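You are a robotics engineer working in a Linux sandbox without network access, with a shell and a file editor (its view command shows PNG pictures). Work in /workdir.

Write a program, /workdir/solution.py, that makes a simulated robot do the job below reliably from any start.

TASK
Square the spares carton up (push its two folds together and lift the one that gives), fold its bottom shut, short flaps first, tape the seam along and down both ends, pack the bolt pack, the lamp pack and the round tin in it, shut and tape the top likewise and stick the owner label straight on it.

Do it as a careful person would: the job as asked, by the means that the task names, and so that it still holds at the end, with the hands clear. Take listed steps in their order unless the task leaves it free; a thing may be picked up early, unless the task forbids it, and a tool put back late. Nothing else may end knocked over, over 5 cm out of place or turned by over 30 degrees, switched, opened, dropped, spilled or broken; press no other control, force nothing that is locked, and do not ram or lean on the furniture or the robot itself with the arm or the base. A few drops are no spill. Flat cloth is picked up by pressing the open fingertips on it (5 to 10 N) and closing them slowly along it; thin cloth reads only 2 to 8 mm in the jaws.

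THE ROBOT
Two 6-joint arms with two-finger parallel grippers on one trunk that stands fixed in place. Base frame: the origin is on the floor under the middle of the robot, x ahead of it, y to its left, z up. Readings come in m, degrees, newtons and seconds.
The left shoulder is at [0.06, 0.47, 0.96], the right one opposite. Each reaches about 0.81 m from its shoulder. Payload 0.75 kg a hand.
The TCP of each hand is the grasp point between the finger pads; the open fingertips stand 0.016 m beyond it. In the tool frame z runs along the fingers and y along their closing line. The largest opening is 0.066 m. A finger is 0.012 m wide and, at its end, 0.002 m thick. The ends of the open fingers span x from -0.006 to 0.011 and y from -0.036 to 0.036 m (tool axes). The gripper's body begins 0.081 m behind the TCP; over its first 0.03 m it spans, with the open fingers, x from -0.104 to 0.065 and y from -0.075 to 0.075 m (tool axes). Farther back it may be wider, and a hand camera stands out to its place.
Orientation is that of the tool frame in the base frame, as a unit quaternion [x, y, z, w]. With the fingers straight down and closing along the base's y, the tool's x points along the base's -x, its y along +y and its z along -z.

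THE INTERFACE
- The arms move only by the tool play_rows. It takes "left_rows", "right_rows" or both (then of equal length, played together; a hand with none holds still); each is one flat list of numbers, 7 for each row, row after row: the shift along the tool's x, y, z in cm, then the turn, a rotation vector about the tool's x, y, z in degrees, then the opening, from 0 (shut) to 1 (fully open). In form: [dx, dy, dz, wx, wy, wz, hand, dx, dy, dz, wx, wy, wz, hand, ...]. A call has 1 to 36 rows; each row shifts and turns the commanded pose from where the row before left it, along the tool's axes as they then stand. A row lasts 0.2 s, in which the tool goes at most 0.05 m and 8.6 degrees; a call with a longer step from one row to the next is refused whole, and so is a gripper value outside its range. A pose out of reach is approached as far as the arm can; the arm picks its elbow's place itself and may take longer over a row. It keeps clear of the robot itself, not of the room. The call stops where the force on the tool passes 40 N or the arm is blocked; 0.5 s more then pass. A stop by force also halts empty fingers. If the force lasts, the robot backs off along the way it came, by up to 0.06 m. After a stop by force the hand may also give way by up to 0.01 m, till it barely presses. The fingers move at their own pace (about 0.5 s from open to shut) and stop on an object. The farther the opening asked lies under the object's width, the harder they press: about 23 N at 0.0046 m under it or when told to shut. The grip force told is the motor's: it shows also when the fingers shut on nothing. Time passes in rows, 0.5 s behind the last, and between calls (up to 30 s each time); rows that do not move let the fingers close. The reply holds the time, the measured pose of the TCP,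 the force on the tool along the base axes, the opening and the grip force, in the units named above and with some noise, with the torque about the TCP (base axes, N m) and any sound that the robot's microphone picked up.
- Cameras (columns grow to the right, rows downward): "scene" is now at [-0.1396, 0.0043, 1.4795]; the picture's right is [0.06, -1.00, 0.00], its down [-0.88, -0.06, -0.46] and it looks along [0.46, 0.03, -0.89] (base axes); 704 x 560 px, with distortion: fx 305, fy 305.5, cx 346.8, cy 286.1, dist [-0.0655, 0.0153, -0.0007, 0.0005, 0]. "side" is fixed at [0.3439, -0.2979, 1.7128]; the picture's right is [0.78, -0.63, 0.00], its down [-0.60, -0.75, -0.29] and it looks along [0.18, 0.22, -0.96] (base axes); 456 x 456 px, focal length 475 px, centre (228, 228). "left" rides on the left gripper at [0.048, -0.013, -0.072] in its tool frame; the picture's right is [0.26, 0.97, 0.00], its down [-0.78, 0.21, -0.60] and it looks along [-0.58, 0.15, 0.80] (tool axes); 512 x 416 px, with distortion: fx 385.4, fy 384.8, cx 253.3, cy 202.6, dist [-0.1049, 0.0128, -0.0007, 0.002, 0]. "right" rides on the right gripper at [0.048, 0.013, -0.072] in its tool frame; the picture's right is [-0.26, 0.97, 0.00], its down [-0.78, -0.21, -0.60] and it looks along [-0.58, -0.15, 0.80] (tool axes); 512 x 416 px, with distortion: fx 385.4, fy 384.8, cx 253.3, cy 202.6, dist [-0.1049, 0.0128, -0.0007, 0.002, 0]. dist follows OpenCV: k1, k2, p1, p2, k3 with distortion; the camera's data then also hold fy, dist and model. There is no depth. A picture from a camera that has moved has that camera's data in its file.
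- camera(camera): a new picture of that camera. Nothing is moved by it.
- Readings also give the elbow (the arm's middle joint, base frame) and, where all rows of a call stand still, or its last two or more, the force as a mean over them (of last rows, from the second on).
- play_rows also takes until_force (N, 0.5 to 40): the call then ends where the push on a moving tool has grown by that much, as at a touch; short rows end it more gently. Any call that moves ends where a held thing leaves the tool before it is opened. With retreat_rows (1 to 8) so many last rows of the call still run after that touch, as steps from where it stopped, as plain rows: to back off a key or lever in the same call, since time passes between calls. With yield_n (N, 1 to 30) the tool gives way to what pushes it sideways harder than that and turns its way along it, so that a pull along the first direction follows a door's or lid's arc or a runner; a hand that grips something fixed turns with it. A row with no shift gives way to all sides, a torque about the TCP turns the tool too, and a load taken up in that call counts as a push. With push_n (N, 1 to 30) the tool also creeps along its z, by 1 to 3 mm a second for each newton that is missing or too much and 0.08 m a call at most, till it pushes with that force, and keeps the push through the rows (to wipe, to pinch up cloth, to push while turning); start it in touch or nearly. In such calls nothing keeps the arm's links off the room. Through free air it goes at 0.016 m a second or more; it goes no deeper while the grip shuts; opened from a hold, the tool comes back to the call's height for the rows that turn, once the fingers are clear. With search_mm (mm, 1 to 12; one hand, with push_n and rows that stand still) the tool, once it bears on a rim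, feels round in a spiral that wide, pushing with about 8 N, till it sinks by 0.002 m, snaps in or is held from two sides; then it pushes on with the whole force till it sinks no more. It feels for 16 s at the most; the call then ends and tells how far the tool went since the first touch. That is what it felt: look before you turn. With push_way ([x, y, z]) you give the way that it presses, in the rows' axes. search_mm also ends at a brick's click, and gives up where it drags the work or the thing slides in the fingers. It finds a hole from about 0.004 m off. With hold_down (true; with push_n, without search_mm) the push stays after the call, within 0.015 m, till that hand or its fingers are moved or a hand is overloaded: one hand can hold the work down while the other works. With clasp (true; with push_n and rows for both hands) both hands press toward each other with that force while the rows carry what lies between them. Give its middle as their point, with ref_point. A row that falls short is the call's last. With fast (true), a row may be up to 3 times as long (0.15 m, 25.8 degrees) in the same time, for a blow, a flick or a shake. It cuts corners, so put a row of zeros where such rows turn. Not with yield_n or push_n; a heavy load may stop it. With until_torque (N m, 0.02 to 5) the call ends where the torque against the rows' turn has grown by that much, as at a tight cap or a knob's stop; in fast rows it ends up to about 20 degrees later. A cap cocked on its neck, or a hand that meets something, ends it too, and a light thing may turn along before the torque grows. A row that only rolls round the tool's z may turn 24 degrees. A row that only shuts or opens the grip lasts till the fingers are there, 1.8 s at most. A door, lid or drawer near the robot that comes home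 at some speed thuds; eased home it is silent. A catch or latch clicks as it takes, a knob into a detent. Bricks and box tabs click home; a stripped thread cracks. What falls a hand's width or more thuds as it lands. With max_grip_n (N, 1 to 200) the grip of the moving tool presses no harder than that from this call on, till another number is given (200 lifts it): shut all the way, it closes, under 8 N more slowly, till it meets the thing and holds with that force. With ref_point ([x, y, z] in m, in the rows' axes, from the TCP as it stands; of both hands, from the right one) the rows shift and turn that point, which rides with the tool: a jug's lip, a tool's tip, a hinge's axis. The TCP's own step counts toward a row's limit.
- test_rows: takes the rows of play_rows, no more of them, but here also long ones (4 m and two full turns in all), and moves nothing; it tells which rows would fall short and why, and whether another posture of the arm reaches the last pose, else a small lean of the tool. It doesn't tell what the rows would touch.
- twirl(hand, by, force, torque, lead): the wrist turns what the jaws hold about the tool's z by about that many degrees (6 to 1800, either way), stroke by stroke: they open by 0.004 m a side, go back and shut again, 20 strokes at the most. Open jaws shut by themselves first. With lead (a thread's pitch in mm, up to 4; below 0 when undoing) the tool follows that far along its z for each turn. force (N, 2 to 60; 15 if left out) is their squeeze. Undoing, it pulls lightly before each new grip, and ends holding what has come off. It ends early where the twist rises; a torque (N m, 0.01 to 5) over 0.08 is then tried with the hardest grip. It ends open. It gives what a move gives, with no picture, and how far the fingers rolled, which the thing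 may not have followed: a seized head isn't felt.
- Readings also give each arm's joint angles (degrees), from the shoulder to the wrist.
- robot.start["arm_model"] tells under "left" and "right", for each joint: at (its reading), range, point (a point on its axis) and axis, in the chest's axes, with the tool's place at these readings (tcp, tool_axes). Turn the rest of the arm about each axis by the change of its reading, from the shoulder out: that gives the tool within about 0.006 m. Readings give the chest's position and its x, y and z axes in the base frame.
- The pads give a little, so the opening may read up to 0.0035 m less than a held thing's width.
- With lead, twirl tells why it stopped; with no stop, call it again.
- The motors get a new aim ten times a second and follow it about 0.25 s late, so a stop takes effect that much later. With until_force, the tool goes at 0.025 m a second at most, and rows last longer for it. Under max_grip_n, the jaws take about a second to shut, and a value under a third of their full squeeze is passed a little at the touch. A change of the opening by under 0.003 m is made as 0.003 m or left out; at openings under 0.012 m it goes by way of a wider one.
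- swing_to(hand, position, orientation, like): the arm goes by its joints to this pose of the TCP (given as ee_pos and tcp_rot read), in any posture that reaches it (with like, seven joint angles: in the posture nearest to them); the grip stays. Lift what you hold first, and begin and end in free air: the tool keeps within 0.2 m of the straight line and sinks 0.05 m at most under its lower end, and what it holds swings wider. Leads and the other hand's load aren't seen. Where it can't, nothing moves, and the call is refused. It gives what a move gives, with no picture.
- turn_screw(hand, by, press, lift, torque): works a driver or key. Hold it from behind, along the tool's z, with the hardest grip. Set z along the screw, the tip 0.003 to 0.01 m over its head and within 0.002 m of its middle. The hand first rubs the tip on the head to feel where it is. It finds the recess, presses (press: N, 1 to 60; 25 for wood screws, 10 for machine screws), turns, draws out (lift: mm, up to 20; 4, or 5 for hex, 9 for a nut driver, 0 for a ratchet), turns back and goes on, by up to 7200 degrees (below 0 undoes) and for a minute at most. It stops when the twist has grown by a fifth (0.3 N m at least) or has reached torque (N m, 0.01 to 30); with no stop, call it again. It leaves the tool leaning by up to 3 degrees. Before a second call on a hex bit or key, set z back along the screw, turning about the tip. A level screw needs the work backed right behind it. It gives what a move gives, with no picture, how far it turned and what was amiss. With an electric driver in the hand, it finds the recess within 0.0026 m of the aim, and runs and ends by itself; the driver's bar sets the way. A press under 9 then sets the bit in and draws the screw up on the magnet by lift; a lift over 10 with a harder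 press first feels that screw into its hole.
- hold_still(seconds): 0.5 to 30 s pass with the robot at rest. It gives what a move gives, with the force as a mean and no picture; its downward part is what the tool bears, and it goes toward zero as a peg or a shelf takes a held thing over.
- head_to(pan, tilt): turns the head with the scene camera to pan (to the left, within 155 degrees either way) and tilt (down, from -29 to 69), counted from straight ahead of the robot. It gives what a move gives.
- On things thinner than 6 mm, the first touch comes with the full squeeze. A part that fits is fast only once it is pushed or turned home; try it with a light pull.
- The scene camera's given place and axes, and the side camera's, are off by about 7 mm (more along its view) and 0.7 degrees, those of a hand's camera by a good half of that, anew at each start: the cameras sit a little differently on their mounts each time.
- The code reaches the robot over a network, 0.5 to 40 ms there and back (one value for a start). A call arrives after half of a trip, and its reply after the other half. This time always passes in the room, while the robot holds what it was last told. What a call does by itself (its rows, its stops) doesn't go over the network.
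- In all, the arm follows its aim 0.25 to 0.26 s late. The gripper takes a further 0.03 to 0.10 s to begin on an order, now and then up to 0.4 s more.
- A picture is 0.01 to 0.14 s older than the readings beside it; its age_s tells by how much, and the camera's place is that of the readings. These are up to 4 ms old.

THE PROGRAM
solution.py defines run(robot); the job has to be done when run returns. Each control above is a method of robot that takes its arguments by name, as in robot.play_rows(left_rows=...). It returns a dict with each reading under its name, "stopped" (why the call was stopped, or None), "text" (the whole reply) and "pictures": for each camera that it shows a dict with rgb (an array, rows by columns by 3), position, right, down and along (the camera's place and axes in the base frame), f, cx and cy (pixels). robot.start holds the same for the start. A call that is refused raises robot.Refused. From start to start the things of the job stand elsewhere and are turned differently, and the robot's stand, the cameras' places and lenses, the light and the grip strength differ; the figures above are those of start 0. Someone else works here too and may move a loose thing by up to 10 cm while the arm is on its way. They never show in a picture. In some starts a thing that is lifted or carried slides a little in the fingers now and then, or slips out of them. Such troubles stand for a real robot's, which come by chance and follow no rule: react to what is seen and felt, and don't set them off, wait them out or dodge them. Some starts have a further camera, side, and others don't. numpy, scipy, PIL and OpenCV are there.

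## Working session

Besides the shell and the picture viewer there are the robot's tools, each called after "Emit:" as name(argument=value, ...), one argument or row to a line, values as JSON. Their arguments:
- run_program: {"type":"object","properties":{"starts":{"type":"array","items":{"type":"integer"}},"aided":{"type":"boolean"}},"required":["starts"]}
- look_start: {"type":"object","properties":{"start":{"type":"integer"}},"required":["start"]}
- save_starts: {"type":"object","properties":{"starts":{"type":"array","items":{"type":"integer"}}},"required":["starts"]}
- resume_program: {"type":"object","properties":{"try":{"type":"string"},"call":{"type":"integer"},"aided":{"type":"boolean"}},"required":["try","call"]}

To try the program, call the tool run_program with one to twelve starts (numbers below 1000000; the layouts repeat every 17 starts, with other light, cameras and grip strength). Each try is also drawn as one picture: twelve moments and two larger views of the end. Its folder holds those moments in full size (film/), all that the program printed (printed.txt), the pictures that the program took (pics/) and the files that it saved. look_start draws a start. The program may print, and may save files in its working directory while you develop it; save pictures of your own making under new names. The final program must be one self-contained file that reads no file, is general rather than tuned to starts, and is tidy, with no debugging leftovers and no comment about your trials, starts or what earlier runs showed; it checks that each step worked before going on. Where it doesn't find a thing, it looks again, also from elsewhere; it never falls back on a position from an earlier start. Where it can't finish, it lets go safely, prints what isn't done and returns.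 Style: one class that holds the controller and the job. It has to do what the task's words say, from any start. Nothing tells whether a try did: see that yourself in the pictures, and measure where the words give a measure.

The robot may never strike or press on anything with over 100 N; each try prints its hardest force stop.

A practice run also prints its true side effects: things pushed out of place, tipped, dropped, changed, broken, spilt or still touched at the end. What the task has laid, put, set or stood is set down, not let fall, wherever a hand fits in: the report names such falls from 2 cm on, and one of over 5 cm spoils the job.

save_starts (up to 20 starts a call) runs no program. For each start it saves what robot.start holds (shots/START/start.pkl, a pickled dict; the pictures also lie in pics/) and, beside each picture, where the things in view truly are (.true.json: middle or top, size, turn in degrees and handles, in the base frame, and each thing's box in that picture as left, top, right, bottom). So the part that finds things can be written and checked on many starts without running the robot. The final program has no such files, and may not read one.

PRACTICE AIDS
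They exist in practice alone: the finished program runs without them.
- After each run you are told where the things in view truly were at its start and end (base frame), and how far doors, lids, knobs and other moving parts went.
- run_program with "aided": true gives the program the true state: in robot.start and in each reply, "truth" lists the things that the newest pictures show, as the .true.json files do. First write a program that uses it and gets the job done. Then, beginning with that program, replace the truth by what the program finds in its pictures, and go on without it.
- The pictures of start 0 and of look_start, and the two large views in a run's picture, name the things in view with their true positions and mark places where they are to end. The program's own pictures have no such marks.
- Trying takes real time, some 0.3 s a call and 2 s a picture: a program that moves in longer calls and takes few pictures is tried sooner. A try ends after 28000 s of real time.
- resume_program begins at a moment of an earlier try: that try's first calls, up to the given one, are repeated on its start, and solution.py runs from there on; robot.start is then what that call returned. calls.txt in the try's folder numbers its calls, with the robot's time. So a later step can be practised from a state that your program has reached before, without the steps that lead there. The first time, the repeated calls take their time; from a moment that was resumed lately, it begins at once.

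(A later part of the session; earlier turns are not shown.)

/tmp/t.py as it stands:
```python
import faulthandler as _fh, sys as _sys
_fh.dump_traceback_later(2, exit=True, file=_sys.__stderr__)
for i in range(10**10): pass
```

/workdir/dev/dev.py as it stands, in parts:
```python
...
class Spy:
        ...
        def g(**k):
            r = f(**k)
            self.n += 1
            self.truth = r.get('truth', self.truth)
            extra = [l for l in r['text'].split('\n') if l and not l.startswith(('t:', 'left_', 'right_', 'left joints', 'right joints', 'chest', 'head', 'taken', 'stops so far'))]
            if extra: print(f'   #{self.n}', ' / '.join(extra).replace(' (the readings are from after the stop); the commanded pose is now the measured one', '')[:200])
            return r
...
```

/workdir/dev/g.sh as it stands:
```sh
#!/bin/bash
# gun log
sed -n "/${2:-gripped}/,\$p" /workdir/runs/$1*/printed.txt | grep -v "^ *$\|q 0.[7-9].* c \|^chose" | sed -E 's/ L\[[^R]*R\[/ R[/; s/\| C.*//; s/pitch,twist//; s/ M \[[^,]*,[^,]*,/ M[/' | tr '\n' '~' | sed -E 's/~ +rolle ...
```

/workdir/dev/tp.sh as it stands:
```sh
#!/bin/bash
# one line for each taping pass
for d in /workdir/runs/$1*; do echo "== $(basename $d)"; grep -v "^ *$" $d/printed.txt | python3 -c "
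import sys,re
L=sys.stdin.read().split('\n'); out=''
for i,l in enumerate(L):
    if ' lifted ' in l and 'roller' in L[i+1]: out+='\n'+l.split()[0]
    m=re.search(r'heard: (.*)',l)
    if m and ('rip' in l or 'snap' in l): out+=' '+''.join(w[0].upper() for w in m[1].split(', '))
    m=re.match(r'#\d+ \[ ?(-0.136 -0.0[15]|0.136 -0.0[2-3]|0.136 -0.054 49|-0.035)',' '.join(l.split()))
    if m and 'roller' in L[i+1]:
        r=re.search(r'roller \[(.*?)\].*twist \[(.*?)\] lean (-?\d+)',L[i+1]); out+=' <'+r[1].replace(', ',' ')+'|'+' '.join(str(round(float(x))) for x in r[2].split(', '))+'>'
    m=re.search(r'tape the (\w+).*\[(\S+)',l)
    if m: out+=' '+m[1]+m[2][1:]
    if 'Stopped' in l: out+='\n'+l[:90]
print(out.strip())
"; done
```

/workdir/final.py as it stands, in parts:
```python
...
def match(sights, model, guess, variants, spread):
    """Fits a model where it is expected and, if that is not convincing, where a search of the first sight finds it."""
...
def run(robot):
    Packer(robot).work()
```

Emit:
run_program(
  starts=[46,18,19,21,56,58,25,27],
  aided=true,
)

```text
start 46: the program ran to its end; ended at 522 s after 290 calls; force stops 0; side effects: none; picture: runs/081_start46/film.png
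truly, at the start (base frame, m): spares carton middle [0.46, 0.045, 0.722], turned -93.0 degrees; bolt pack middle [0.575, 0.396, 0.737], turned 21.0 degrees; spares carton inside top [0.415, 0.048, 0.808], turned -93.0 degrees; lamp pack middle [0.393, -0.315, 0.74], turned -121.0 degrees; round tin middle [0.452, 0.327, 0.735], turned 133.0 degrees; owner label middle [0.544, 0.26, 0.795], turned -90.0 degrees; spares carton back bottom flap middle [0.356, -0.119, 0.732], turned to 0.0 degrees (shut 90.0, open 0.0); spares carton back wall middle [0.45, -0.124, 0.732], turned to 178.0 degrees (shut 90.0, open 0.0); label feeder middle [0.57, 0.26, 0.757], turned -90.0 degrees; spares carton front bottom flap middle [0.366, 0.051, 0.722], turned to 0.0 degrees (shut 90.0, open 0.0); spares carton left bottom flap middle [0.372, 0.086, 0.729], turned to 0.0 degrees (shut 90.0, open 0.0); spares carton back top flap middle [0.543, -0.13, 0.732], turned to 0.0 degrees (shut 90.0, open 0.0); spares carton left wall middle [0.462, 0.08, 0.729], turned to 2.0 degrees (shut 90.0, open 0.0); spares carton front top flap middle [0.553, 0.04, 0.722], turned to 0.0 degrees (shut 90.0, open 0.0); spares carton left top flap middle [0.552, 0.075, 0.729], turned to 0.0 degrees (shut 90.0, open 0.0)
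truly, at the end (base frame, m): spares carton middle [0.38, -0.128, 0.856], turned -25.0 degrees; bolt pack middle [0.575, 0.396, 0.737], turned 21.0 degrees; spares carton inside top [0.416, -0.05, 0.901], turned -25.0 degrees; lamp pack middle [0.393, -0.315, 0.74], turned -121.0 degrees; round tin middle [0.452, 0.327, 0.735], turned 133.0 degrees; owner label middle [0.544, 0.26, 0.795], turned -90.0 degrees; spares carton front bottom flap middle [0.398, -0.089, 0.907], turned to 90.2 degrees (shut 90.0, open 0.0)
truly, parts that move: spares carton back bottom flap turns from 90 (shut) to 0 (open) degrees: 0 at the start, -15.8 to 90.3 on the way, 90.3 at the end; spares carton back wall turns from 90 (shut) to 0 (open) degrees: 178 at the start, 84.9 to 178 on the way, 92.3 at the end; spares carton front bottom flap turns from 90 (shut) to 0 (open) degrees: 0 at the start, -0.4 to 90.4 on the way, 90.2 at the end; spares carton left bottom flap turns from 90 (shut) to 0 (open) degrees: 0 at the start, -0.6 to 172 on the way, 94.3 at the end; spares carton back top flap turns from 90 (shut) to 0 (open) degrees: 0 at the start, -1.4 to 3.6 on the way, 2.2 at the end; spares carton left wall turns from 90 (shut) to 0 (open) degrees: 2 at the start, 2 to 95.1 on the way, 87.7 at the end; spares carton front top flap turns from 90 (shut) to 0 (open) degrees: 0 at the start, -0.1 to 5.1 on the way, 0.2 at the end; spares carton left top flap turns from 90 (shut) to 0 (open) degrees: 0 at the start, -2.1 to 0 on the way, -1.2 at the end

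start 18: the program ran to its end; ended at 677 s after 375 calls; force stops 0; side effects: none; picture: runs/081_start18/film.png
truly, at the start (base frame, m): spares carton middle [0.445, 0.05, 0.722], turned -90.0 degrees; bolt pack middle [0.424, 0.384, 0.737], turned -80.0 degrees; spares carton inside top [0.4, 0.05, 0.808], turned -90.0 degrees; lamp pack middle [0.333, -0.32, 0.74], turned -93.0 degrees; round tin middle [0.318, 0.305, 0.735], turned -167.0 degrees; owner label middle [0.485, 0.265, 0.795], turned -90.0 degrees; spares carton back bottom flap middle [0.351, -0.12, 0.732], turned to 0.0 degrees (shut 90.0, open 0.0); spares carton back wall middle [0.445, -0.12, 0.732], turned to 178.0 degrees (shut 90.0, open 0.0); spares carton front bottom flap middle [0.351, 0.05, 0.722], turned to 0.0 degrees (shut 90.0, open 0.0); spares carton left bottom flap middle [0.355, 0.085, 0.729], turned to 0.0 degrees (shut 90.0, open 0.0); spares carton left wall middle [0.445, 0.085, 0.729], turned to 2.0 degrees (shut 90.0, open 0.0); spares carton back top flap middle [0.539, -0.12, 0.732], turned to 0.0 degrees (shut 90.0, open 0.0); label feeder middle [0.511, 0.265, 0.757], turned -90.0 degrees; spares carton front top flap middle [0.539, 0.05, 0.722], turned to 0.0 degrees (shut 90.0, open 0.0); spares carton left top flap middle [0.535, 0.085, 0.729], turned to 0.0 degrees (shut 90.0, open 0.0); red tape gun middle [0.519, -0.371, 0.749], turned 10.0 degrees
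truly, at the end (base frame, m): spares carton middle [0.276, -0.065, 0.772], turned 146.0 degrees; bolt pack middle [0.331, 0.05, 0.743], turned 57.0 degrees; spares carton inside top [0.325, 0.007, 0.728], turned 146.0 degrees; lamp pack middle [0.374, 0.005, 0.747], turned -124.0 degrees; round tin middle [0.404, -0.039, 0.743], turned 101.0 degrees; owner label middle [0.485, 0.265, 0.795], turned -90.0 degrees; label feeder middle [0.511, 0.265, 0.757], turned -90.0 degrees; red tape gun middle [0.571, -0.393, 0.749], turned -5.0 degrees
truly, parts that move: spares carton back bottom flap turns from 90 (shut) to 0 (open) degrees: 0 at the start, -16.2 to 90.4 on the way, 90 at the end; spares carton back wall turns from 90 (shut) to 0 (open) degrees: 178 at the start, 81.5 to 178 on the way, 90.9 at the end; spares carton front bottom flap turns from 90 (shut) to 0 (open) degrees: 0 at the start, -0.7 to 90.5 on the way, 90 at the end; spares carton left bottom flap turns from 90 (shut) to 0 (open) degrees: 0 at the start, -0.5 to 171 on the way, 89.7 at the end; spares carton left wall turns from 90 (shut) to 0 (open) degrees: 2 at the start, 2 to 98.5 on the way, 89.1 at the end; spares carton back top flap turns from 90 (shut) to 0 (open) degrees: 0 at the start, -1.2 to 90.4 on the way, 90 at the end; spares carton front top flap turns from 90 (shut) to 0 (open) degrees: 0 at the start, -1.6 to 90.3 on the way, 89.9 at the end; spares carton left top flap turns from 90 (shut) to 0 (open) degrees: 0 at the start, -2.1 to 126.1 on the way, 89.7 at the end

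start 19: the program ran to its end; ended at 65 s after 52 calls; force stops 0; side effects: none; picture: runs/081_start19/film.png
truly, at the start (base frame, m): spares carton middle [0.495, 0.05, 0.722], turned -90.0 degrees; bolt pack middle [0.512, 0.404, 0.737], turned 94.0 degrees; spares carton inside top [0.45, 0.05, 0.808], turned -90.0 degrees; lamp pack middle [0.359, -0.394, 0.74], turned -92.0 degrees; round tin middle [0.366, 0.248, 0.735], turned -16.0 degrees; owner label middle [0.535, 0.265, 0.795], turned -90.0 degrees; label feeder middle [0.561, 0.265, 0.757], turned -90.0 degrees; spares carton back bottom flap middle [0.401, -0.12, 0.732], turned to 0.0 degrees (shut 90.0, open 0.0); spares carton front bottom flap middle [0.401, 0.05, 0.722], turned to 0.0 degrees (shut 90.0, open 0.0); spares carton left bottom flap middle [0.405, 0.085, 0.729], turned to 0.0 degrees (shut 90.0, open 0.0); spares carton left wall middle [0.495, 0.085, 0.729], turned to 2.0 degrees (shut 90.0, open 0.0); spares carton back wall middle [0.495, -0.12, 0.732], turned to 178.0 degrees (shut 90.0, open 0.0); spares carton left top flap middle [0.585, 0.085, 0.729], turned to 0.0 degrees (shut 90.0, open 0.0); spares carton front top flap middle [0.589, 0.05, 0.722], turned to 0.0 degrees (shut 90.0, open 0.0); spares carton back top flap middle [0.589, -0.12, 0.732], turned to 0.0 degrees (shut 90.0, open 0.0)
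truly, at the end (base frame, m): spares carton middle [0.495, 0.05, 0.722], turned -90.0 degrees; bolt pack middle [0.512, 0.404, 0.737], turned 94.0 degrees; spares carton inside top [0.45, 0.05, 0.808], turned -90.0 degrees; lamp pack middle [0.359, -0.394, 0.74], turned -92.0 degrees; round tin middle [0.366, 0.248, 0.735], turned -16.0 degrees; owner label middle [0.535, 0.265, 0.795], turned -90.0 degrees; red tape gun middle [0.569, -0.371, 0.749], turned 10.0 degrees
truly, parts that move: spares carton back bottom flap turns from 90 (shut) to 0 (open) degrees: 0 at the start, 0 to 0 on the way, 0 at the end; spares carton front bottom flap turns from 90 (shut) to 0 (open) degrees: 0 at the start, 0 to 0 on the way, 0 at the end; spares carton left bottom flap turns from 90 (shut) to 0 (open) degrees: 0 at the start, 0 to 0 on the way, 0 at the end; spares carton left wall turns from 90 (shut) to 0 (open) degrees: 2 at the start, 2 to 2 on the way, 2 at the end; spares carton back wall turns from 90 (shut) to 0 (open) degrees: 178 at the start, 178 to 178 on the way, 178 at the end; spares carton left top flap turns from 90 (shut) to 0 (open) degrees: 0 at the start, 0 to 0 on the way, 0 at the end; spares carton front top flap turns from 90 (shut) to 0 (open) degrees: 0 at the start, 0 to 0 on the way, 0 at the end; spares carton back top flap turns from 90 (shut) to 0 (open) degrees: 0 at the start, 0 to 0 on the way, 0 at the end

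start 21: the program ran to its end; ended at 651 s after 361 calls; force stops 0; side effects: none; picture: runs/081_start21/film.png
truly, at the start (base frame, m): spares carton middle [0.472, 0.027, 0.722], turned -96.0 degrees; bolt pack middle [0.464, 0.27, 0.737], turned -111.0 degrees; spares carton inside top [0.428, 0.032, 0.808], turned -96.0 degrees; lamp pack middle [0.375, -0.337, 0.74], turned -84.0 degrees; round tin middle [0.466, 0.425, 0.735], turned -114.0 degrees; owner label middle [0.61, 0.249, 0.795], turned -96.0 degrees; spares carton back bottom flap middle [0.361, -0.132, 0.732], turned to 0.0 degrees (shut 90.0, open 0.0); spares carton front bottom flap middle [0.379, 0.037, 0.722], turned to 0.0 degrees (shut 90.0, open 0.0); spares carton back wall middle [0.454, -0.142, 0.732], turned to 178.0 degrees (shut 90.0, open 0.0); spares carton left bottom flap middle [0.387, 0.072, 0.729], turned to 0.0 degrees (shut 90.0, open 0.0); spares carton left wall middle [0.476, 0.062, 0.729], turned to 2.0 degrees (shut 90.0, open 0.0); label feeder middle [0.635, 0.247, 0.757], turned -96.0 degrees; spares carton back top flap middle [0.547, -0.152, 0.732], turned to 0.0 degrees (shut 90.0, open 0.0); spares carton front top flap middle [0.566, 0.017, 0.722], turned to 0.0 degrees (shut 90.0, open 0.0); spares carton left top flap middle [0.565, 0.052, 0.729], turned to 0.0 degrees (shut 90.0, open 0.0)
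truly, at the end (base frame, m): spares carton middle [0.383, -0.128, 0.772], turned 155.0 degrees; bolt pack middle [0.414, -0.007, 0.743], turned -114.0 degrees; spares carton inside top [0.42, -0.049, 0.728], turned 155.0 degrees; lamp pack middle [0.464, -0.042, 0.747], turned 68.0 degrees; owner label middle [0.403, -0.084, 0.825], turned -114.0 degrees; red tape gun middle [0.557, -0.379, 0.749], turned -3.0 degrees
truly, parts that move: spares carton back bottom flap turns from 90 (shut) to 0 (open) degrees: 0 at the start, -17.1 to 90.3 on the way, 90 at the end; spares carton front bottom flap turns from 90 (shut) to 0 (open) degrees: 0 at the start, -0.5 to 90.4 on the way, 90 at the end; spares carton back wall turns from 90 (shut) to 0 (open) degrees: 178 at the start, 83.3 to 178 on the way, 92.3 at the end; spares carton left bottom flap turns from 90 (shut) to 0 (open) degrees: 0 at the start, -0.5 to 172 on the way, 89.7 at the end; spares carton left wall turns from 90 (shut) to 0 (open) degrees: 2 at the start, 2 to 96.7 on the way, 87.7 at the end; spares carton back top flap turns from 90 (shut) to 0 (open) degrees: 0 at the start, -1.9 to 90.4 on the way, 90.2 at the end; spares carton front top flap turns from 90 (shut) to 0 (open) degrees: 0 at the start, -1.8 to 90.3 on the way, 90.3 at the end; spares carton left top flap turns from 90 (shut) to 0 (open) degrees: 0 at the start, -2.1 to 126.1 on the way, 90 at the end

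start 56: the program ran to its end; ended at 724 s after 396 calls; force stops 0; side effects: none; picture: runs/081_start56/film.png
truly, at the start (base frame, m): spares carton middle [0.495, 0.05, 0.722], turned -90.0 degrees; bolt pack middle [0.364, 0.302, 0.737], turned -118.0 degrees; spares carton inside top [0.45, 0.05, 0.808], turned -90.0 degrees; lamp pack middle [0.383, -0.32, 0.74], turned -93.0 degrees; round tin middle [0.395, 0.417, 0.735], turned 18.0 degrees; owner label middle [0.535, 0.265, 0.795], turned -90.0 degrees; label feeder middle [0.561, 0.265, 0.757], turned -90.0 degrees; spares carton back bottom flap middle [0.401, -0.12, 0.732], turned to 0.0 degrees (shut 90.0, open 0.0); spares carton front bottom flap middle [0.401, 0.05, 0.722], turned to 0.0 degrees (shut 90.0, open 0.0); spares carton left bottom flap middle [0.405, 0.085, 0.729], turned to 0.0 degrees (shut 90.0, open 0.0); spares carton back wall middle [0.495, -0.12, 0.732], turned to 178.0 degrees (shut 90.0, open 0.0); spares carton left wall middle [0.495, 0.085, 0.729], turned to 2.0 degrees (shut 90.0, open 0.0); spares carton back top flap middle [0.589, -0.12, 0.732], turned to 0.0 degrees (shut 90.0, open 0.0); spares carton left top flap middle [0.585, 0.085, 0.729], turned to 0.0 degrees (shut 90.0, open 0.0); spares carton front top flap middle [0.589, 0.05, 0.722], turned to 0.0 degrees (shut 90.0, open 0.0)
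truly, at the end (base frame, m): spares carton middle [0.392, -0.129, 0.772], turned 155.0 degrees; bolt pack middle [0.425, -0.005, 0.743], turned -113.0 degrees; lamp pack middle [0.476, -0.039, 0.747], turned -111.0 degrees; round tin middle [0.513, -0.083, 0.743], turned -66.0 degrees; owner label middle [0.409, -0.086, 0.825], turned -115.0 degrees; red tape gun middle [0.569, -0.386, 0.749], turned -5.0 degrees; label feeder middle [0.561, 0.265, 0.757], turned -90.0 degrees
truly, parts that move: spares carton back bottom flap turns from 90 (shut) to 0 (open) degrees: 0 at the start, -17.1 to 90.3 on the way, 90 at the end; spares carton front bottom flap turns from 90 (shut) to 0 (open) degrees: 0 at the start, -1.5 to 90.4 on the way, 90 at the end; spares carton left bottom flap turns from 90 (shut) to 0 (open) degrees: 0 at the start, -0.2 to 171.6 on the way, 89.7 at the end; spares carton back wall turns from 90 (shut) to 0 (open) degrees: 178 at the start, 84.5 to 178 on the way, 92.2 at the end; spares carton left wall turns from 90 (shut) to 0 (open) degrees: 2 at the start, 2 to 95.5 on the way, 87.8 at the end; spares carton back top flap turns from 90 (shut) to 0 (open) degrees: 0 at the start, -1.3 to 90.4 on the way, 90.2 at the end; spares carton left top flap turns from 90 (shut) to 0 (open) degrees: 0 at the start, -2.2 to 126.1 on the way, 90 at the end; spares carton front top flap turns from 90 (shut) to 0 (open) degrees: 0 at the start, -2.1 to 90.4 on the way, 90.3 at the end

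start 58: the program ran to its end; ended at 837 s after 415 calls; force stops 0; side effects: none; picture: runs/081_start58/film.png
truly, at the start (base frame, m): spares carton middle [0.428, 0.036, 0.722], turned -93.0 degrees; bolt pack middle [0.289, 0.261, 0.737], turned 62.0 degrees; spares carton inside top [0.384, 0.038, 0.808], turned -93.0 degrees; lamp pack middle [0.297, -0.363, 0.74], turned -93.0 degrees; round tin middle [0.326, 0.375, 0.735], turned -103.0 degrees; owner label middle [0.445, 0.269, 0.795], turned -92.0 degrees; spares carton back bottom flap middle [0.326, -0.129, 0.732], turned to 0.0 degrees (shut 90.0, open 0.0); spares carton back wall middle [0.42, -0.134, 0.732], turned to 178.0 degrees (shut 90.0, open 0.0); label feeder middle [0.471, 0.269, 0.757], turned -92.0 degrees; spares carton front bottom flap middle [0.335, 0.04, 0.722], turned to 0.0 degrees (shut 90.0, open 0.0); spares carton left bottom flap middle [0.34, 0.075, 0.729], turned to 0.0 degrees (shut 90.0, open 0.0); spares carton back top flap middle [0.514, -0.138, 0.732], turned to 0.0 degrees (shut 90.0, open 0.0); spares carton left wall middle [0.43, 0.071, 0.729], turned to 2.0 degrees (shut 90.0, open 0.0); spares carton front top flap middle [0.522, 0.031, 0.722], turned to 0.0 degrees (shut 90.0, open 0.0); spares carton left top flap middle [0.52, 0.067, 0.729], turned to 0.0 degrees (shut 90.0, open 0.0); red tape gun middle [0.524, -0.362, 0.749], turned 4.0 degrees
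truly, at the end (base frame, m): spares carton middle [0.382, -0.125, 0.772], turned 156.0 degrees; bolt pack middle [0.416, 0.002, 0.743], turned -114.0 degrees; lamp pack middle [0.467, -0.032, 0.747], turned -115.0 degrees; round tin middle [0.499, -0.082, 0.743], turned 171.0 degrees; owner label middle [0.397, -0.081, 0.825], turned -114.0 degrees; label feeder middle [0.471, 0.269, 0.757], turned -91.0 degrees; red tape gun middle [0.523, -0.374, 0.749], turned -4.0 degrees
truly, parts that move: spares carton back bottom flap turns from 90 (shut) to 0 (open) degrees: 0 at the start, -15 to 90.3 on the way, 90 at the end; spares carton back wall turns from 90 (shut) to 0 (open) degrees: 178 at the start, 84.8 to 178 on the way, 92.3 at the end; spares carton front bottom flap turns from 90 (shut) to 0 (open) degrees: 0 at the start, 0 to 90.3 on the way, 90 at the end; spares carton left bottom flap turns from 90 (shut) to 0 (open) degrees: 0 at the start, -1.4 to 167.7 on the way, 89.7 at the end; spares carton back top flap turns from 90 (shut) to 0 (open) degrees: 0 at the start, -1.3 to 90.3 on the way, 90.2 at the end; spares carton left wall turns from 90 (shut) to 0 (open) degrees: 2 at the start, 2 to 95.2 on the way, 87.7 at the end; spares carton front top flap turns from 90 (shut) to 0 (open) degrees: 0 at the start, -1.7 to 90.3 on the way, 90.3 at the end; spares carton left top flap turns from 90 (shut) to 0 (open) degrees: 0 at the start, -2.2 to 125.9 on the way, 90 at the end

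start 25: the program ran to its end; ended at 504 s after 246 calls; force stops 0; side effects: none; picture: runs/081_start25/film.png
truly, at the start (base frame, m): spares carton middle [0.406, -0.004, 0.722], turned -95.0 degrees; bolt pack middle [0.295, 0.245, 0.737], turned 165.0 degrees; spares carton inside top [0.361, -0.001, 0.808], turned -95.0 degrees; lamp pack middle [0.328, -0.403, 0.74], turned -126.0 degrees; round tin middle [0.315, 0.393, 0.735], turned 36.0 degrees; owner label middle [0.485, 0.27, 0.795], turned -105.0 degrees; spares carton back bottom flap middle [0.299, -0.166, 0.732], turned to 0.0 degrees (shut 90.0, open 0.0); spares carton back wall middle [0.393, -0.174, 0.732], turned to 178.0 degrees (shut 90.0, open 0.0); spares carton front bottom flap middle [0.312, 0.003, 0.722], turned to 0.0 degrees (shut 90.0, open 0.0); spares carton left bottom flap middle [0.319, 0.038, 0.729], turned to 0.0 degrees (shut 90.0, open 0.0); spares carton left wall middle [0.409, 0.031, 0.729], turned to 2.0 degrees (shut 90.0, open 0.0); spares carton back top flap middle [0.486, -0.181, 0.732], turned to 0.0 degrees (shut 90.0, open 0.0); spares carton front top flap middle [0.499, -0.012, 0.722], turned to 0.0 degrees (shut 90.0, open 0.0); label feeder middle [0.51, 0.263, 0.757], turned -105.0 degrees; spares carton left top flap middle [0.498, 0.024, 0.729], turned to 0.0 degrees (shut 90.0, open 0.0); red tape gun middle [0.558, -0.37, 0.749], turned -9.0 degrees
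truly, at the end (base frame, m): spares carton middle [0.382, -0.11, 0.856], turned -22.0 degrees; bolt pack middle [0.295, 0.245, 0.737], turned 165.0 degrees; spares carton inside top [0.415, -0.03, 0.901], turned -22.0 degrees; lamp pack middle [0.328, -0.403, 0.74], turned -126.0 degrees; round tin middle [0.315, 0.393, 0.735], turned 36.0 degrees; owner label middle [0.485, 0.27, 0.795], turned -105.0 degrees; red tape gun middle [0.537, -0.362, 0.749], turned -8.0 degrees; label feeder middle [0.51, 0.263, 0.757], turned -105.0 degrees; spares carton front bottom flap middle [0.399, -0.07, 0.907], turned to 90.3 degrees (shut 90.0, open 0.0)
truly, parts that move: spares carton back bottom flap turns from 90 (shut) to 0 (open) degrees: 0 at the start, -16.4 to 90.3 on the way, 90.3 at the end; spares carton back wall turns from 90 (shut) to 0 (open) degrees: 178 at the start, 84 to 178 on the way, 92.3 at the end; spares carton front bottom flap turns from 90 (shut) to 0 (open) degrees: 0 at the start, -0.2 to 90.4 on the way, 90.3 at the end; spares carton left bottom flap turns from 90 (shut) to 0 (open) degrees: 0 at the start, 0 to 172 on the way, 94.6 at the end; spares carton left wall turns from 90 (shut) to 0 (open) degrees: 2 at the start, 2 to 96 on the way, 87.7 at the end; spares carton back top flap turns from 90 (shut) to 0 (open) degrees: 0 at the start, -3.4 to 2.4 on the way, 1.9 at the end; spares carton front top flap turns from 90 (shut) to 0 (open) degrees: 0 at the start, -2 to 4.4 on the way, 0 at the end; spares carton left top flap turns from 90 (shut) to 0 (open) degrees: 0 at the start, -2 to 0 on the way, -1.2 at the end

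start 27: the program ran to its end; ended at 213 s after 127 calls; force stops 0; side effects: none; picture: runs/081_start27/film.png
truly, at the start (base frame, m): bolt pack middle [0.495, 0.247, 0.737], turned 156.0 degrees; spares carton inside top [0.367, 0.053, 0.808], turned -83.0 degrees; lamp pack middle [0.368, -0.339, 0.74], turned -84.0 degrees; round tin middle [0.356, 0.331, 0.735], turned 24.0 degrees; owner label middle [0.609, 0.27, 0.795], turned -101.0 degrees; spares carton back bottom flap middle [0.339, -0.121, 0.732], turned to 0.0 degrees (shut 90.0, open 0.0); spares carton back wall middle [0.432, -0.11, 0.732], turned to 178.0 degrees (shut 90.0, open 0.0); spares carton front bottom flap middle [0.318, 0.047, 0.722], turned to 0.0 degrees (shut 90.0, open 0.0); spares carton left bottom flap middle [0.317, 0.082, 0.729], turned to 0.0 degrees (shut 90.0, open 0.0); spares carton left wall middle [0.406, 0.094, 0.729], turned to 2.0 degrees (shut 90.0, open 0.0); label feeder middle [0.635, 0.265, 0.757], turned -101.0 degrees; spares carton back top flap middle [0.525, -0.098, 0.732], turned to 0.0 degrees (shut 90.0, open 0.0); spares carton front top flap middle [0.504, 0.071, 0.722], turned to 0.0 degrees (shut 90.0, open 0.0); spares carton left top flap middle [0.496, 0.105, 0.729], turned to 0.0 degrees (shut 90.0, open 0.0)
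truly, at the end (base frame, m): spares carton middle [0.378, -0.137, 0.856], turned -25.0 degrees; bolt pack middle [0.495, 0.247, 0.737], turned 156.0 degrees; spares carton inside top [0.414, -0.058, 0.901], turned -25.0 degrees; lamp pack middle [0.368, -0.339, 0.74], turned -84.0 degrees; round tin middle [0.356, 0.331, 0.735], turned 24.0 degrees; owner label middle [0.609, 0.27, 0.795], turned -101.0 degrees; spares carton front bottom flap middle [0.392, -0.105, 0.933], turned to 53.5 degrees (shut 90.0, open 0.0); red tape gun middle [0.575, -0.413, 0.749], turned 24.0 degrees
truly, parts that move: spares carton back bottom flap turns from 90 (shut) to 0 (open) degrees: 0 at the start, -9.1 to 90.3 on the way, 53.2 at the end; spares carton back wall turns from 90 (shut) to 0 (open) degrees: 178 at the start, 84.9 to 178 on the way, 92.3 at the end; spares carton front bottom flap turns from 90 (shut) to 0 (open) degrees: 0 at the start, -0.5 to 90.4 on the way, 53.5 at the end; spares carton left bottom flap turns from 90 (shut) to 0 (open) degrees: 0 at the start, -0.7 to 171.6 on the way, 94.4 at the end; spares carton left wall turns from 90 (shut) to 0 (open) degrees: 2 at the start, 2 to 95.1 on the way, 87.7 at the end; spares carton back top flap turns from 90 (shut) to 0 (open) degrees: 0 at the start, -0.4 to 2.7 on the way, 1.1 at the end; spares carton front top flap turns from 90 (shut) to 0 (open) degrees: 0 at the start, 0 to 3.8 on the way, 1.9 at the end; spares carton left top flap turns from 90 (shut) to 0 (open) degrees: 0 at the start, -1.6 to 0 on the way, -1.3 at the end
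```

```bash
cd /workdir; for s in 46 18 19 21 56 58 25 27; do echo "== $s: $(grep -h -E 'Stopped|not clear' runs/081_start$s/printed.txt | cut -c1-200)"; dev/tp.sh 081_start$s | cut -c1-250; done
```

```text
== 46: Stopped, as the tape does not cover the seam and both ends. Not done: taping the bottom, packing, folding the top shut, taping the top, labelling
== 081_start46
#256 <-135 11 -56|-3 16 1> R <-135 13 -12|-4 17 1> RR <-33 1 11|0 0 1> RRR <136 25 -35|-7 -18 6> <139 27 -28|-8 -19 7> S seam.58 near.01 far.13
Stopped, as the tape does not cover the seam and both ends. Not done: taping the bottom, p
== 18: Stopped, as a pose is out of reach of the right arm. Not done: taping the top, labelling
== 081_start18
#130 <-137 7 -60|-2 11 1> R <-136 9 -17|-2 12 2> RR <-39 0 10|0 2 0> RRR R <137 -3 -30|0 -11 -2> <137 1 -22|-1 -12 -1> R S seam.57 near.64 far.14
#314 R <-138 7 -70|-1 11 1> RSR <-138 7 -26|-1 11 2> R R <-137 38 -23|-3 17 -9> S <-82 65 17|-15 8 9> <-76 64 15|-14 4 8> seam.01 near.03 far.48
#363
Stopped, as a pose is out of reach of the right arm. Not done: taping the top, labelling
== 19: Stopped, as the leaflet cannot be found. Not done: looking the table over, squaring the carton up, folding the bottom shut, taping the bottom, packing, folding the top shut, taping the top, labelling
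== 081_start19
Stopped, as the leaflet cannot be found. Not done: looking the table over, squaring the ca
== 21: 
== 081_start21
#115 <-137 10 -62|-3 13 0> R <-136 8 -18|-3 13 1> RR <-37 3 11|-1 1 1> RRR R <135 16 -35|-5 -13 3> <137 16 -24|-5 -14 4> S seam.57 near.58 far.29
#299 R <-139 4 -61|-1 14 0> SR <-137 4 -17|-1 13 0> RR <-37 5 11|-1 2 0> RRR R <135 15 -31|-3 -12 1> <134 16 -20|-3 -12 1> S seam.57 near.46 far.52
== 56: 
== 081_start56
#131 <-136 8 -57|-2 13 1> R <-136 8 -13|-2 13 1> RR <-34 6 11|-1 1 0> RRR R <136 13 -33|-4 -12 2> <137 13 -23|-4 -13 3> S seam.57 near.6 far.22
#333 R <-138 12 -62|-2 11 2> SR <-137 11 -16|-3 11 2> RR <-35 4 11|0 1 0> RRR R <135 9 -26|-1 -10 -1> <134 12 -17|-2 -11 0> S seam.56 near.49 far.44
== 58: 
== 081_start58
#129 <-135 10 -55|-3 12 2> R <-135 8 -13|-3 12 2> RR <-31 5 12|-1 1 0> RRR R <136 6 -26|-2 -12 0> R <136 8 -18|-2 -13 1> S seam.55 near.53 far.16
#314 R <-136 -10 -58|3 9 3> <-137 -9 -14|3 9 2> SRR <-33 3 12|0 1 0> RRR R <137 -2 -29|0 -12 -2> R <136 -1 -20|0 -12 -2> RSR S seam.56 near.62 far.02
#358 R <-137 -2 -56|1 9 4> SR <-138 -2 -13|2 10 3> RR <-35 1 11|0 1 0> RRR R <135 -5 -25|1 -10 -3> R <136 -1 -17|1 -12 -2> RSR S seam.55 near.63 far.37
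== 25: Stopped, as the tape does not cover the seam and both ends. Not done: taping the bottom, packing, folding the top shut, taping the top, labelling
== 081_start25
#121 <-137 4 -55|-1 14 0> R <-137 4 -13|-2 14 0> RR <-32 5 12|-2 0 1> RRR <136 23 -36|-5 -15 4> <136 24 -25|-6 -16 5> S seam.55 near.02 far.13
#166 <-137 10 -56|-2 15 0> R <-135 10 -13|-3 15 1> RR <-31 7 11|-2 0 1> RRR <136 25 -33|-6 -15 5> <137 28 -24|-6 -16 5> S seam.56 near.01 far.1
#211 <-137 13 -62|-3 16 1> R <-136 11 -19|-3 16 1> RR <-32 1 11|0 0 0> RRR <135 25 -33|-5 -16 4> <137 26 -26|-6 -18 5> S seam.56 near.02 far.11
Stopped, as the tape does not cover the seam and both ends. Not done: taping the bottom, p
== 27: Stopped, as the tape does not cover the seam and both ends. Not done: taping the bottom, packing, folding the top shut, taping the top, labelling
== 081_start27
Stopped, as the tape does not cover the seam and both ends. Not done: taping the bottom, p
```

```bash
cd /workdir && cat > dev/wy.py <<'EOF'
import subprocess,glob,re,sys,os,numpy as np
rows=[]
for d in sorted(sum((glob.glob(f'/workdir/runs/{r}*') for r in sys.argv[1:]),[])):
    r=os.path.basename(d); L=subprocess.run(['dev/g.sh',r],capture_output=True,text=True).stdout.split('\n'); y0=None
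    for l in L:
        m=re.match(r'#(\d+) \[([-\d.]+) ([-\d.]+) ([-\d.]+) ?\] R\[(\d+) (\S+) (\d+)\]e\[(\S+) (\S+) (\S+)\].* ro \[(\S+) (\S+) (\S+)\] grip \[(\S+) (\S+) (\S+)\] \[(\S+) (\S+) (\S+)\].* w (\S+) (\S+)',l)
        if not m: continue
        v=[float(x) for x in m.groups()]
        if v[1] in(-0.151,0.144,0.146): y0=v[11]
        if (v[1],v[2]) in((-0.136,-0.054),(0.136,-0.034)) and abs(abs(v[10])-136)<6:
            rows.append((('far ' if v[1]<0 else 'near'),v[6]>1005 if v[1]>0 else v[6]>1005,round(v[19]*1000,1),v[11],y0,v[16],v[17],v[20],r[:3]+r[9:],int(v[0])))
for r in sorted(rows): print(*r)
EOF
python3 dev/wy.py 080 081 | awk '{print $1,substr($2,1,1),$3,"y",$4,"y0",$5,"p",$6,"t",$7,"g",$8,$9}' | column -c 200
```

```text
bash: column: command not found
```

```bash
cd /workdir && python3 dev/t.py 081_start27 -32 | grep -v "q 0.[6-9]" | cut -c1-190; echo; python3 dev/t.py 081_start46 105 235 | grep -v "q 0.[6-9]" | grep -v "^ *roller" | cut -c1-170 | head -60
```

```text
== 081_start27
#97 held L[359 73 1024]e[-1 1 -3]F[0 0 -3]w40 R[452 -150 919]e[1 1 6]F[1 2 12]w26 | C[420 -56 856] h155 r0 t0 s92 rb91
#102 folded L[496 -12 903]e[-1 -1 -2]F[4 0 17]w66 | C[417 -59 856] h155 r0 t0 s92 bb90
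#105 folded R[442 -139 902]e[-1 -1 -1]F[-4 -5 16]w66 fb90
#108 astride L[388 -35 926]e[1 2 -1]F[-2 5 28]w55
Traceback (most recent call last):
part()
raise RuntimeError('the tape does not cover the seam and both ends')
RuntimeError: the tape does not cover the seam and both ends
Stopped as the tape does not cover the seam and both ends. Not done: taping the bottom packing folding the top shut taping the top labelling
#127 end fb54

== 081_start46
#106 folded L[499 -8 904]e[2 3 -1]F[-2 5 16]w66 | C[416 -53 856] h156 r0 t0 s92 bb90
#109 folded R[443 -139 903]e[0 -1 -1]F[-2 -4 17]w66 fb90
#112 astride L[388 -35 926]e[1 1 -1]F[-2 2 31]w54 | C[418 -50 856] h155 r0 t0 s92
#122 stopped in row 8 (right hand): the force on the tool changed by as much as was asked; the commanded pose now lies on the row's line as far along as the tool got
#135 stopped in row 8 (right hand): the force on the tool changed by as much as was asked; the commanded pose now lies on the row's line as far along as the tool got
#149 stopped in row 7 (right hand): the force on the tool changed by as much as was asked; the commanded pose now lies on the row's line as far along as the tool got
#163 stopped in row 7 (right hand): the force on the tool changed by as much as was asked; the commanded pose now lies on the row's line as far along as the tool got
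#182 stopped in row 8 (right hand): the force on the tool changed by as much as was asked; the commanded pose now lies on the row's line as far along as the tool got
#196 stopped in row 7 (right hand): the force on the tool changed by as much as was asked; the commanded pose now lies on the row's line as far along as the tool got
#210 stopped in row 7 (right hand): the force on the tool changed by as much as was asked; the commanded pose now lies on the row's line as far along as the tool got
#221 stopped in row 7 (right hand): the force on the tool changed by as much as was asked; the commanded pose now lies on the row's line as far along as the tool got
```

```bash
cd /workdir && python3 dev/wy.py 080 081 | awk '{print $1,substr($2,1,1),$3,"y",$4,"y0",$5,"p",$6,"t",$7,"g",$8,$9}' | sed 's/\.0 / /g' | paste - - 
```

```text
far F 22.9 y -15 y0 -7 p 4.3 t 9.7 g 33.3 08043	far F 23 y -10 y0 -7 p 2.9 t 8.6 g 32.6 08158
far F 23 y -2 y0 4 p 1.1 t 9.3 g 32.7 08158	far F 23.5 y 7 y0 5 p -0.6 t 11.1 g 33 08118
far F 23.8 y 12 y0 4 p -2.4 t 11.4 g 32.4 08156	far F 24.2 y 4 y0 -4 p -0.8 t 13.5 g 25.9 08121
far F 24.3 y 3 y0 6 p -0.7 t 12.6 g 22.2 08057	far F 24.3 y 6 y0 -5 p -1.5 t 13.1 g 33 08043
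far F 24.4 y 5 y0 7 p -0.6 t 12.5 g 21 08037	far F 24.5 y 11 y0 13 p -2.4 t 13.5 g 23.8 08046
far F 25.4 y 14 y0 12 p -4.2 t 14.9 g 24.4 08046	far F 25.7 y 12 y0 12 p -3.1 t 16.2 g 24 08046
far T 23.8 y 7 y0 2 p -1.7 t 11.4 g 33.4 08118	far T 24.1 y 10 y0 0 p -3.3 t 11.7 g 32.9 08158
far T 24.3 y 5 y0 -2 p -1.9 t 12.4 g 33.2 08043	far T 24.5 y 8 y0 -2 p -1.8 t 13.1 g 31.9 08156
far T 24.5 y 10 y0 0 p -2.8 t 13.2 g 26.1 08121	far T 24.8 y 4 y0 -1 p -1.4 t 13.9 g 23.8 08125
far T 25 y 9 y0 -2 p -3.3 t 12.7 g 20.9 08037	far T 25.1 y 9 y0 -1 p -3.1 t 13.9 g 22.4 08057
far T 25.2 y 12 y0 -2 p -3.2 t 14.9 g 24.4 08046	far T 25.5 y 10 y0 1 p -2.5 t 15.1 g 23.8 08125
far T 25.5 y 13 y0 1 p -3 t 15.9 g 23.6 08125	far T 25.9 y 11 y0 2 p -3.3 t 15.6 g 24.2 08146
near F 23.1 y -6 y0 3 p 1.2 t -9 g 33 08043	near F 23.4 y -5 y0 1 p 1.2 t -10.4 g 33.1 08158
near F 23.6 y -2 y0 1 p 0.4 t -11.9 g 33.2 08158	near F 23.9 y 9 y0 7 p -1.3 t -10.3 g 32.3 08156
near F 24.2 y 13 y0 6 p -3.9 t -10.8 g 33.3 08043	near F 24.6 y 15 y0 10 p -2.7 t -11.8 g 25.7 08121
near F 25.1 y 12 y0 3 p -3.4 t -13 g 21.9 08057	near F 25.4 y 17 y0 7 p -4.9 t -14.6 g 20.8 08037
near T 24 y -3 y0 -2 p -0.1 t -10.7 g 32.6 08118	near T 24.3 y 6 y0 3 p -1.8 t -12 g 32.8 08158
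near T 24.6 y 8 y0 1 p -2.5 t -11.9 g 33 08043	near T 24.7 y 13 y0 3 p -3.6 t -12.5 g 32.2 08156
near T 25.2 y 16 y0 3 p -4.7 t -12.9 g 26.4 08121	near T 25.4 y 16 y0 3 p -4.4 t -14.9 g 20.8 08037
near T 25.5 y 20 y0 4 p -5.4 t -13.9 g 21.9 08057	near T 25.5 y 23 y0 8 p -5.2 t -14.9 g 23.8 08125
near T 25.7 y 20 y0 4 p -4.9 t -14.9 g 23.6 08046	near T 25.7 y 25 y0 10 p -5.9 t -15.2 g 23.9 08125
near T 26.2 y 25 y0 7 p -5.2 t -16.3 g 24.3 08125	near T 26.9 y 25 y0 5 p -6.9 t -17.5 g 23.8 08146
```

```bash
cd /workdir && cat src/k_pack.py | sed -n 1,75p; cat src/g_find.py
```

```text
    # ------------------------------------------------ turning over and packing

    def clasp(self, box, k, spot, tilt, force, off=0.0, twist=0.0):
        """The waypoint of an open hand with its fingertips on long wall k and its camera toward the wall's middle."""
        w = wall(box, k)
        toward = -np.sign(spot[2]) * box.R @ ry(twist) @ Z
        R = frame(toward * sin(tilt) - w.out * cos(tilt), x=toward)
        off += BOARD / 2 - min(x * R[:, 0] @ w.out for x in (-0.002, 0.009))
        return tip_way(w.p + box.R @ spot + off * w.out, R, JAW, -force * w.out + 0.06 * force * Z)

    def rolled(self, roll, lift):
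        """The carton, shut at one end, rolled so far from standing on its flaps and so high over the table."""
        box = carton(np.zeros(3), rz(175) @ ry(-roll), 90, [[90] * 4, [0] * 4])
        corners = np.vstack([corners_of(part) for part in panels(box)])
        box.p = np.array([self.depth - 0.01, -0.05, 0]) - (corners.min(0) + corners.max(0)) / 2
        box.p[2] = TABLE + lift - corners[:, 2].min()
        return box

    def turn_over(self, force=8.0):
        """Clasps the carton between the fingertips and rolls it onto its end, and then onto its bottom."""
        first, second = np.array([0.03, 0, 0.01]), np.array([0.03, 0, -0.033])
        box, side, done = self.box, self.rolled(90, -0.002), self.rolled(180, -0.002)
        steps = [[(box, first, 16, 0, 0.02)], [(box, first, 10, 0), (box, first, 10, force)],
                 [(carton(box.p + 0.02 * Z, box.R), first, 10, force)]
                 + [(self.rolled(roll, 0.02), first, 10 - roll / 9, force) for roll in range(0, 91, 15)],
                 [(side, first, 0, force), (side, first, 0, 0), (side, first, 0, 0, 0.015)],
                 [(side, first, 0, 0, 0.015, 90), (side, second, 0, 0, 0.015)],
                 [(side, second, 0, 0), (side, second, 0, force)],
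                 [(self.rolled(roll, 0.02), second, roll / 8 - 11.25, force) for roll in range(90, 181, 15)],
                 [(done, second, 11, force), (done, second, 11, 0), (done, second, 20, 0, 0.012)],
                 [(self.rolled(180, 0.06), second, 35, 0, 0.03)]]
        ways = [{hand: [self.clasp(stage, k, *rest) for stage, *rest in step] for hand, k in zip(HANDS, (3, 1))}
                for step in steps]
        self.travel(**{hand: [w for step in ways for w in step[hand]] for hand in HANDS})
        self.settle(*HANDS, within=0.003)
        for step, speed in zip(ways[1:], (0.03, 0.08, 0.04, 0.1, 0.03, 0.08, 0.04, 0.1)):
            self.move(speed=speed, spin=400 * speed, **step)
            self.note('roll')
        self.box = carton(done.p + 0.002 * Z, done.R @ ry(180), 90, done.flaps[::-1])
        self.find_carton()

    def taking(self, hand, name, grip):
        """The waypoints that reach one of the goods on the table and lift it."""
        thing, options = self.things[name], []
        for turn, swivel in itertools.product(range(0, 360, 30 if name == 'round tin' else 180), range(-22, 23, 2)):
            Q = thing.R @ rz(turn + swivel)
            hold = way(thing.p + Q @ grip.p, Q @ grip.R, JAW)
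            ways = [moved(hold, 0.06 * Z), hold, moved(hold, 0.08 * Z)]
            options.append((0.002 * (1 + Q[0, 0]) + 5e-4 * abs(swivel), ways, [ways]))
        return self.choose(hand, options, [FURNITURE[1], *self.around(name)])

    def put_in(self, name):
        """Takes a thing gently by its sides and sets it down in the carton, the hand leant so that it fits in.

        Tells whether it is then seen there."""
        size, lowered, set_down = GOODS[name]
        hand, tin = HANDS[int(self.things[name].p[1] < 0)], name == 'round tin'
        grip = tip_way([0.0 if tin else 0.04 - size[0] / 2, 0, size[2] / 2 - 0.014],
                       ry(33) @ frame(-Z, x=-X) if tin else ry(27) @ frame(-Z, x=X))
        taken, = self.grasp(hand, name, lambda: self.taking(hand, name, grip), size[1] - 0.001, 10)
        arm = self.arm[hand]
        arm.held, arm.load = (skin(slab(*size)) - grip.p) @ grip.R, (0.05, O)
        arm.back = [moved(taken[2], 0, 0.0), moved(taken[1], 0, 0.0)]
        del self.things[name]
        self.move(speed=0.08, **{hand: arm.back[0]})
        self.note('lifted', ['scene', hand])
        Q = self.box.R @ rz(0 if tin else 90)

        def inside(along, height):
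            spot = self.box.p + self.box.R @ [along, 0 if tin else -0.035, height + size[2] - 0.014 - (LOW - BOARD) / 2]
            return tip_way(spot, Q @ grip.R)

        ways = [inside(0.0, 0.2), inside(lowered, 0.13), inside(lowered, 0.007), inside(set_down, 0.004), inside(set_down, -0.001)]
        self.travel(**{hand: ways})

    # ------------------------------------------------------ finding the things

    def sight(self, view, colours, *but):
        """A view, where it shows the colours, and where neither the arms nor other things than those named are.

        The table's wooden edge has the carton's colour, so a search for brown stays behind it."""
        others = silhouette(view, [corners_of(part) for part in self.around(*but)], 1)
        front = self.edge if 'brown' in colours else 0.19
        top, inner = (outline_mask(view, block((x, 0.98), (-0.62, 0.62), (TABLE,))) for x in (front, front + 0.008))
        return view, coloured(view, colours) * top, view.free * (1 - others) * inner

    def find_edge(self):
        """Notes how far out the table's front edge is."""
        view = self.look('scene')
        brown = coloured(view, {'brown': 1.0})
        for x in np.arange(0.19, 0.36, 0.002):
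            line = project(view, [[x, y, TABLE] for y in np.outer((1, -1), np.linspace(0.28, 0.55, 28)).ravel()])
            if sample(brown, line).mean() > 0.4:
                self.edge = x + 0.003

    def locate(self, name, view):
        """Looks for a thing in a view and notes its place. Tells whether it was there."""
        looks, old = KINDS[name], self.things.get(name, way((0.45, 0, 0), I))
        own = ('label', 'feeder') if name == 'label' else (name,)
        yaw = heading(old.R[:, 0])
        sight, model = self.sight(view, looks.colours, *own), placing(looks.parts, TABLE + looks.height)
        x, quality = match([sight], model, [*old.p[:2], yaw], [(turn,) for turn in looks.turns], (0.02, 0.02, 8))
        inside = silhouette(view, model(x)) * sight[2] > 0
        vivid = {colour: 1.0 for colour in looks.colours if colour != 'white'} or looks.colours
        self.note(f'  {name} by {view.camera}: {(x * [1000, 1000, 1]).round(1)} q {quality:.2f} c {coloured(view, vivid)[inside].sum() / max(1, inside.sum()):.2f}', None)
        if quality < 0.42 or coloured(view, vivid)[inside].sum() <= 0.06 * inside.sum():
            return False
        yaw += wrap(x[2] - yaw, 360 if name == 'gun' else 180) * (name != 'round tin')
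        self.things.update(dict.fromkeys(own, way((*x[:2], TABLE + looks.height), rz(yaw))))
        return True

    def locate_carton(self, view, turns=(0,), skews=()):
        """Looks for the carton in a view and notes its place, and its corner angle if some are given to try."""
        box = self.box
        x, quality = match([self.sight(view, {'brown': 1.0}, 'carton', 'leaflet', 'label', 'feeder', *GOODS)],
                           lambda x: [corners_of(part) for part in panels(rested(box, x))],
                           [*box.p[:2], 0, box.skew, 0, 0, 0, 0],
                           [(turn, skew, 0, 0, 0, 0) for turn in turns for skew in skews or (box.skew,)],
                           (0.02, 0.02, 6, 6 if skews else 0.3, *[0.3 + 3 * box.R[2, 2]] * 4))
        self.note(f'  carton by {view.camera}: {show(rested(box, x[:4]))} q {quality:.2f}', None)
        if quality > 0.5:
            self.box = rested(box, x[:4])
        return quality > 0.5

    def views(self, hands):
        """One new view after another: by the head, by the head with these hands out of the way, and by the hands."""
        yield self.look('scene')
        if hands:
            self.travel(**dict.fromkeys(hands))
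        yield self.look('scene')
        for hand in hands:
            for q in SURVEY[[8, 6, 3]]:
                bodies = [*FURNITURE, *self.around(), *self.other_arm(hand)]
                if self.room(hand, q, JAW, bodies) > 0.02:
                    self.traverse(hand, self.route(hand, q, JAW, bodies))
                    yield self.look(hand)
            self.travel(**{hand: None})

    def find(self, *names, hands=HANDS):
        missing = list(names)
        for view in self.views(hands):
            missing = [name for name in missing if not self.locate(name, view)]
            if not missing:
                return
        raise RuntimeError('the ' + ' and the '.join(missing) + ' cannot be found')

    def find_carton(self, turns=(-10, 0, 10), skews=(), hands=HANDS):
        if not any(self.locate_carton(view, turns, skews) for view in self.views(hands)):
            raise RuntimeError('the carton is not seen as it should be')
        self.note('seen')

    def take_stock(self):
        """Finds the flat carton and all else on the table, and chooses how far out to work."""
        self.box = lying(np.array([0.45, 0.2, TABLE]), 0, 2)
        self.find_edge()
        self.find_carton(range(-30, 31, 6))
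        self.find(*KINDS)
        self.depth = float(np.clip(self.things['leaflet'].p[0] - 0.25, 0.42, 0.45))

    def approach(self, hand, name, plan, camera=None):
        """Takes a hand to the first of the waypoints that a plan gives for a thing, and looks from there.

        Returns the plan, fitted to the thing's place as seen from close by; if the thing was moved, a new plan."""
        for _ in range(5):
            (ways, *rest), old = plan(), self.things[name]
            self.travel(**{hand: ways})
            self.settle(hand)
            if not self.locate(name, self.look(camera or hand)):
                self.find(name, hands=(hand,))
            new = self.things[name]
            if alike(old, new):
                Q = new.R @ old.R.T
                return [way(new.p + Q @ (w.p - old.p), Q @ w.R, w.grip) for w in ways], *rest
        raise RuntimeError(f'the {name} does not stay where it is seen')

    def grasp(self, hand, name, plan, width, force):
        """Lowers the open hand round a thing as planned and grips it; where that fails, looks for it again."""
        for _ in range(4):
            ways, *rest = self.approach(hand, name, plan)
            seen = self.things[name]
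            if not self.move(speed=0.06, options=CAUTIOUS, **{hand: ways[:2]}):
                self.locate(name, self.look(hand))
                if alike(seen, self.things[name]):
                    self.things[name] = seen
                    self.jaws(force, **{hand: 0.0})
                    self.note('gripped')
                    if abs(self.width(hand) - width) < 0.008:
                        return ways, *rest
            self.release(hand)
            self.travel(**{hand: None})
            self.find(name, hands=(hand,))
        raise RuntimeError(f'the {name} cannot be taken')

    def approach_carton(self, plan):
        """Takes the hands to the first waypoints of a plan, and plans anew if the carton was moved meanwhile."""
        old, (goals, *rest) = self.box, plan()
        self.travel(**goals)
        self.locate_carton(self.look('scene'), range(-30, 31, 10))
        new, self.box = self.box, old
        if not alike(old, new):
            self.travel(left=None, right=None)
            self.find_carton(range(-40, 41, 8))
            goals, *rest = plan()
            self.travel(**goals)
        return goals, *rest

    def inspect(self, hand, target, eyes):
        """A view of a spot from the first of the places to which the hand's camera can well be taken."""
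        options = []
        for (k, eye), turn in itertools.product(enumerate(eyes), range(0, 360, 20)):
            w = moved(looking(hand, eye, target, rz(turn) @ X), 0, JAW)
            options.append((1e-3 * k, [w], [w]))
        self.travel(**{hand: self.choose(hand, options, [*FURNITURE, *self.around(), *self.other_arm(hand)], 0.03)})
        return self.look(hand)
```

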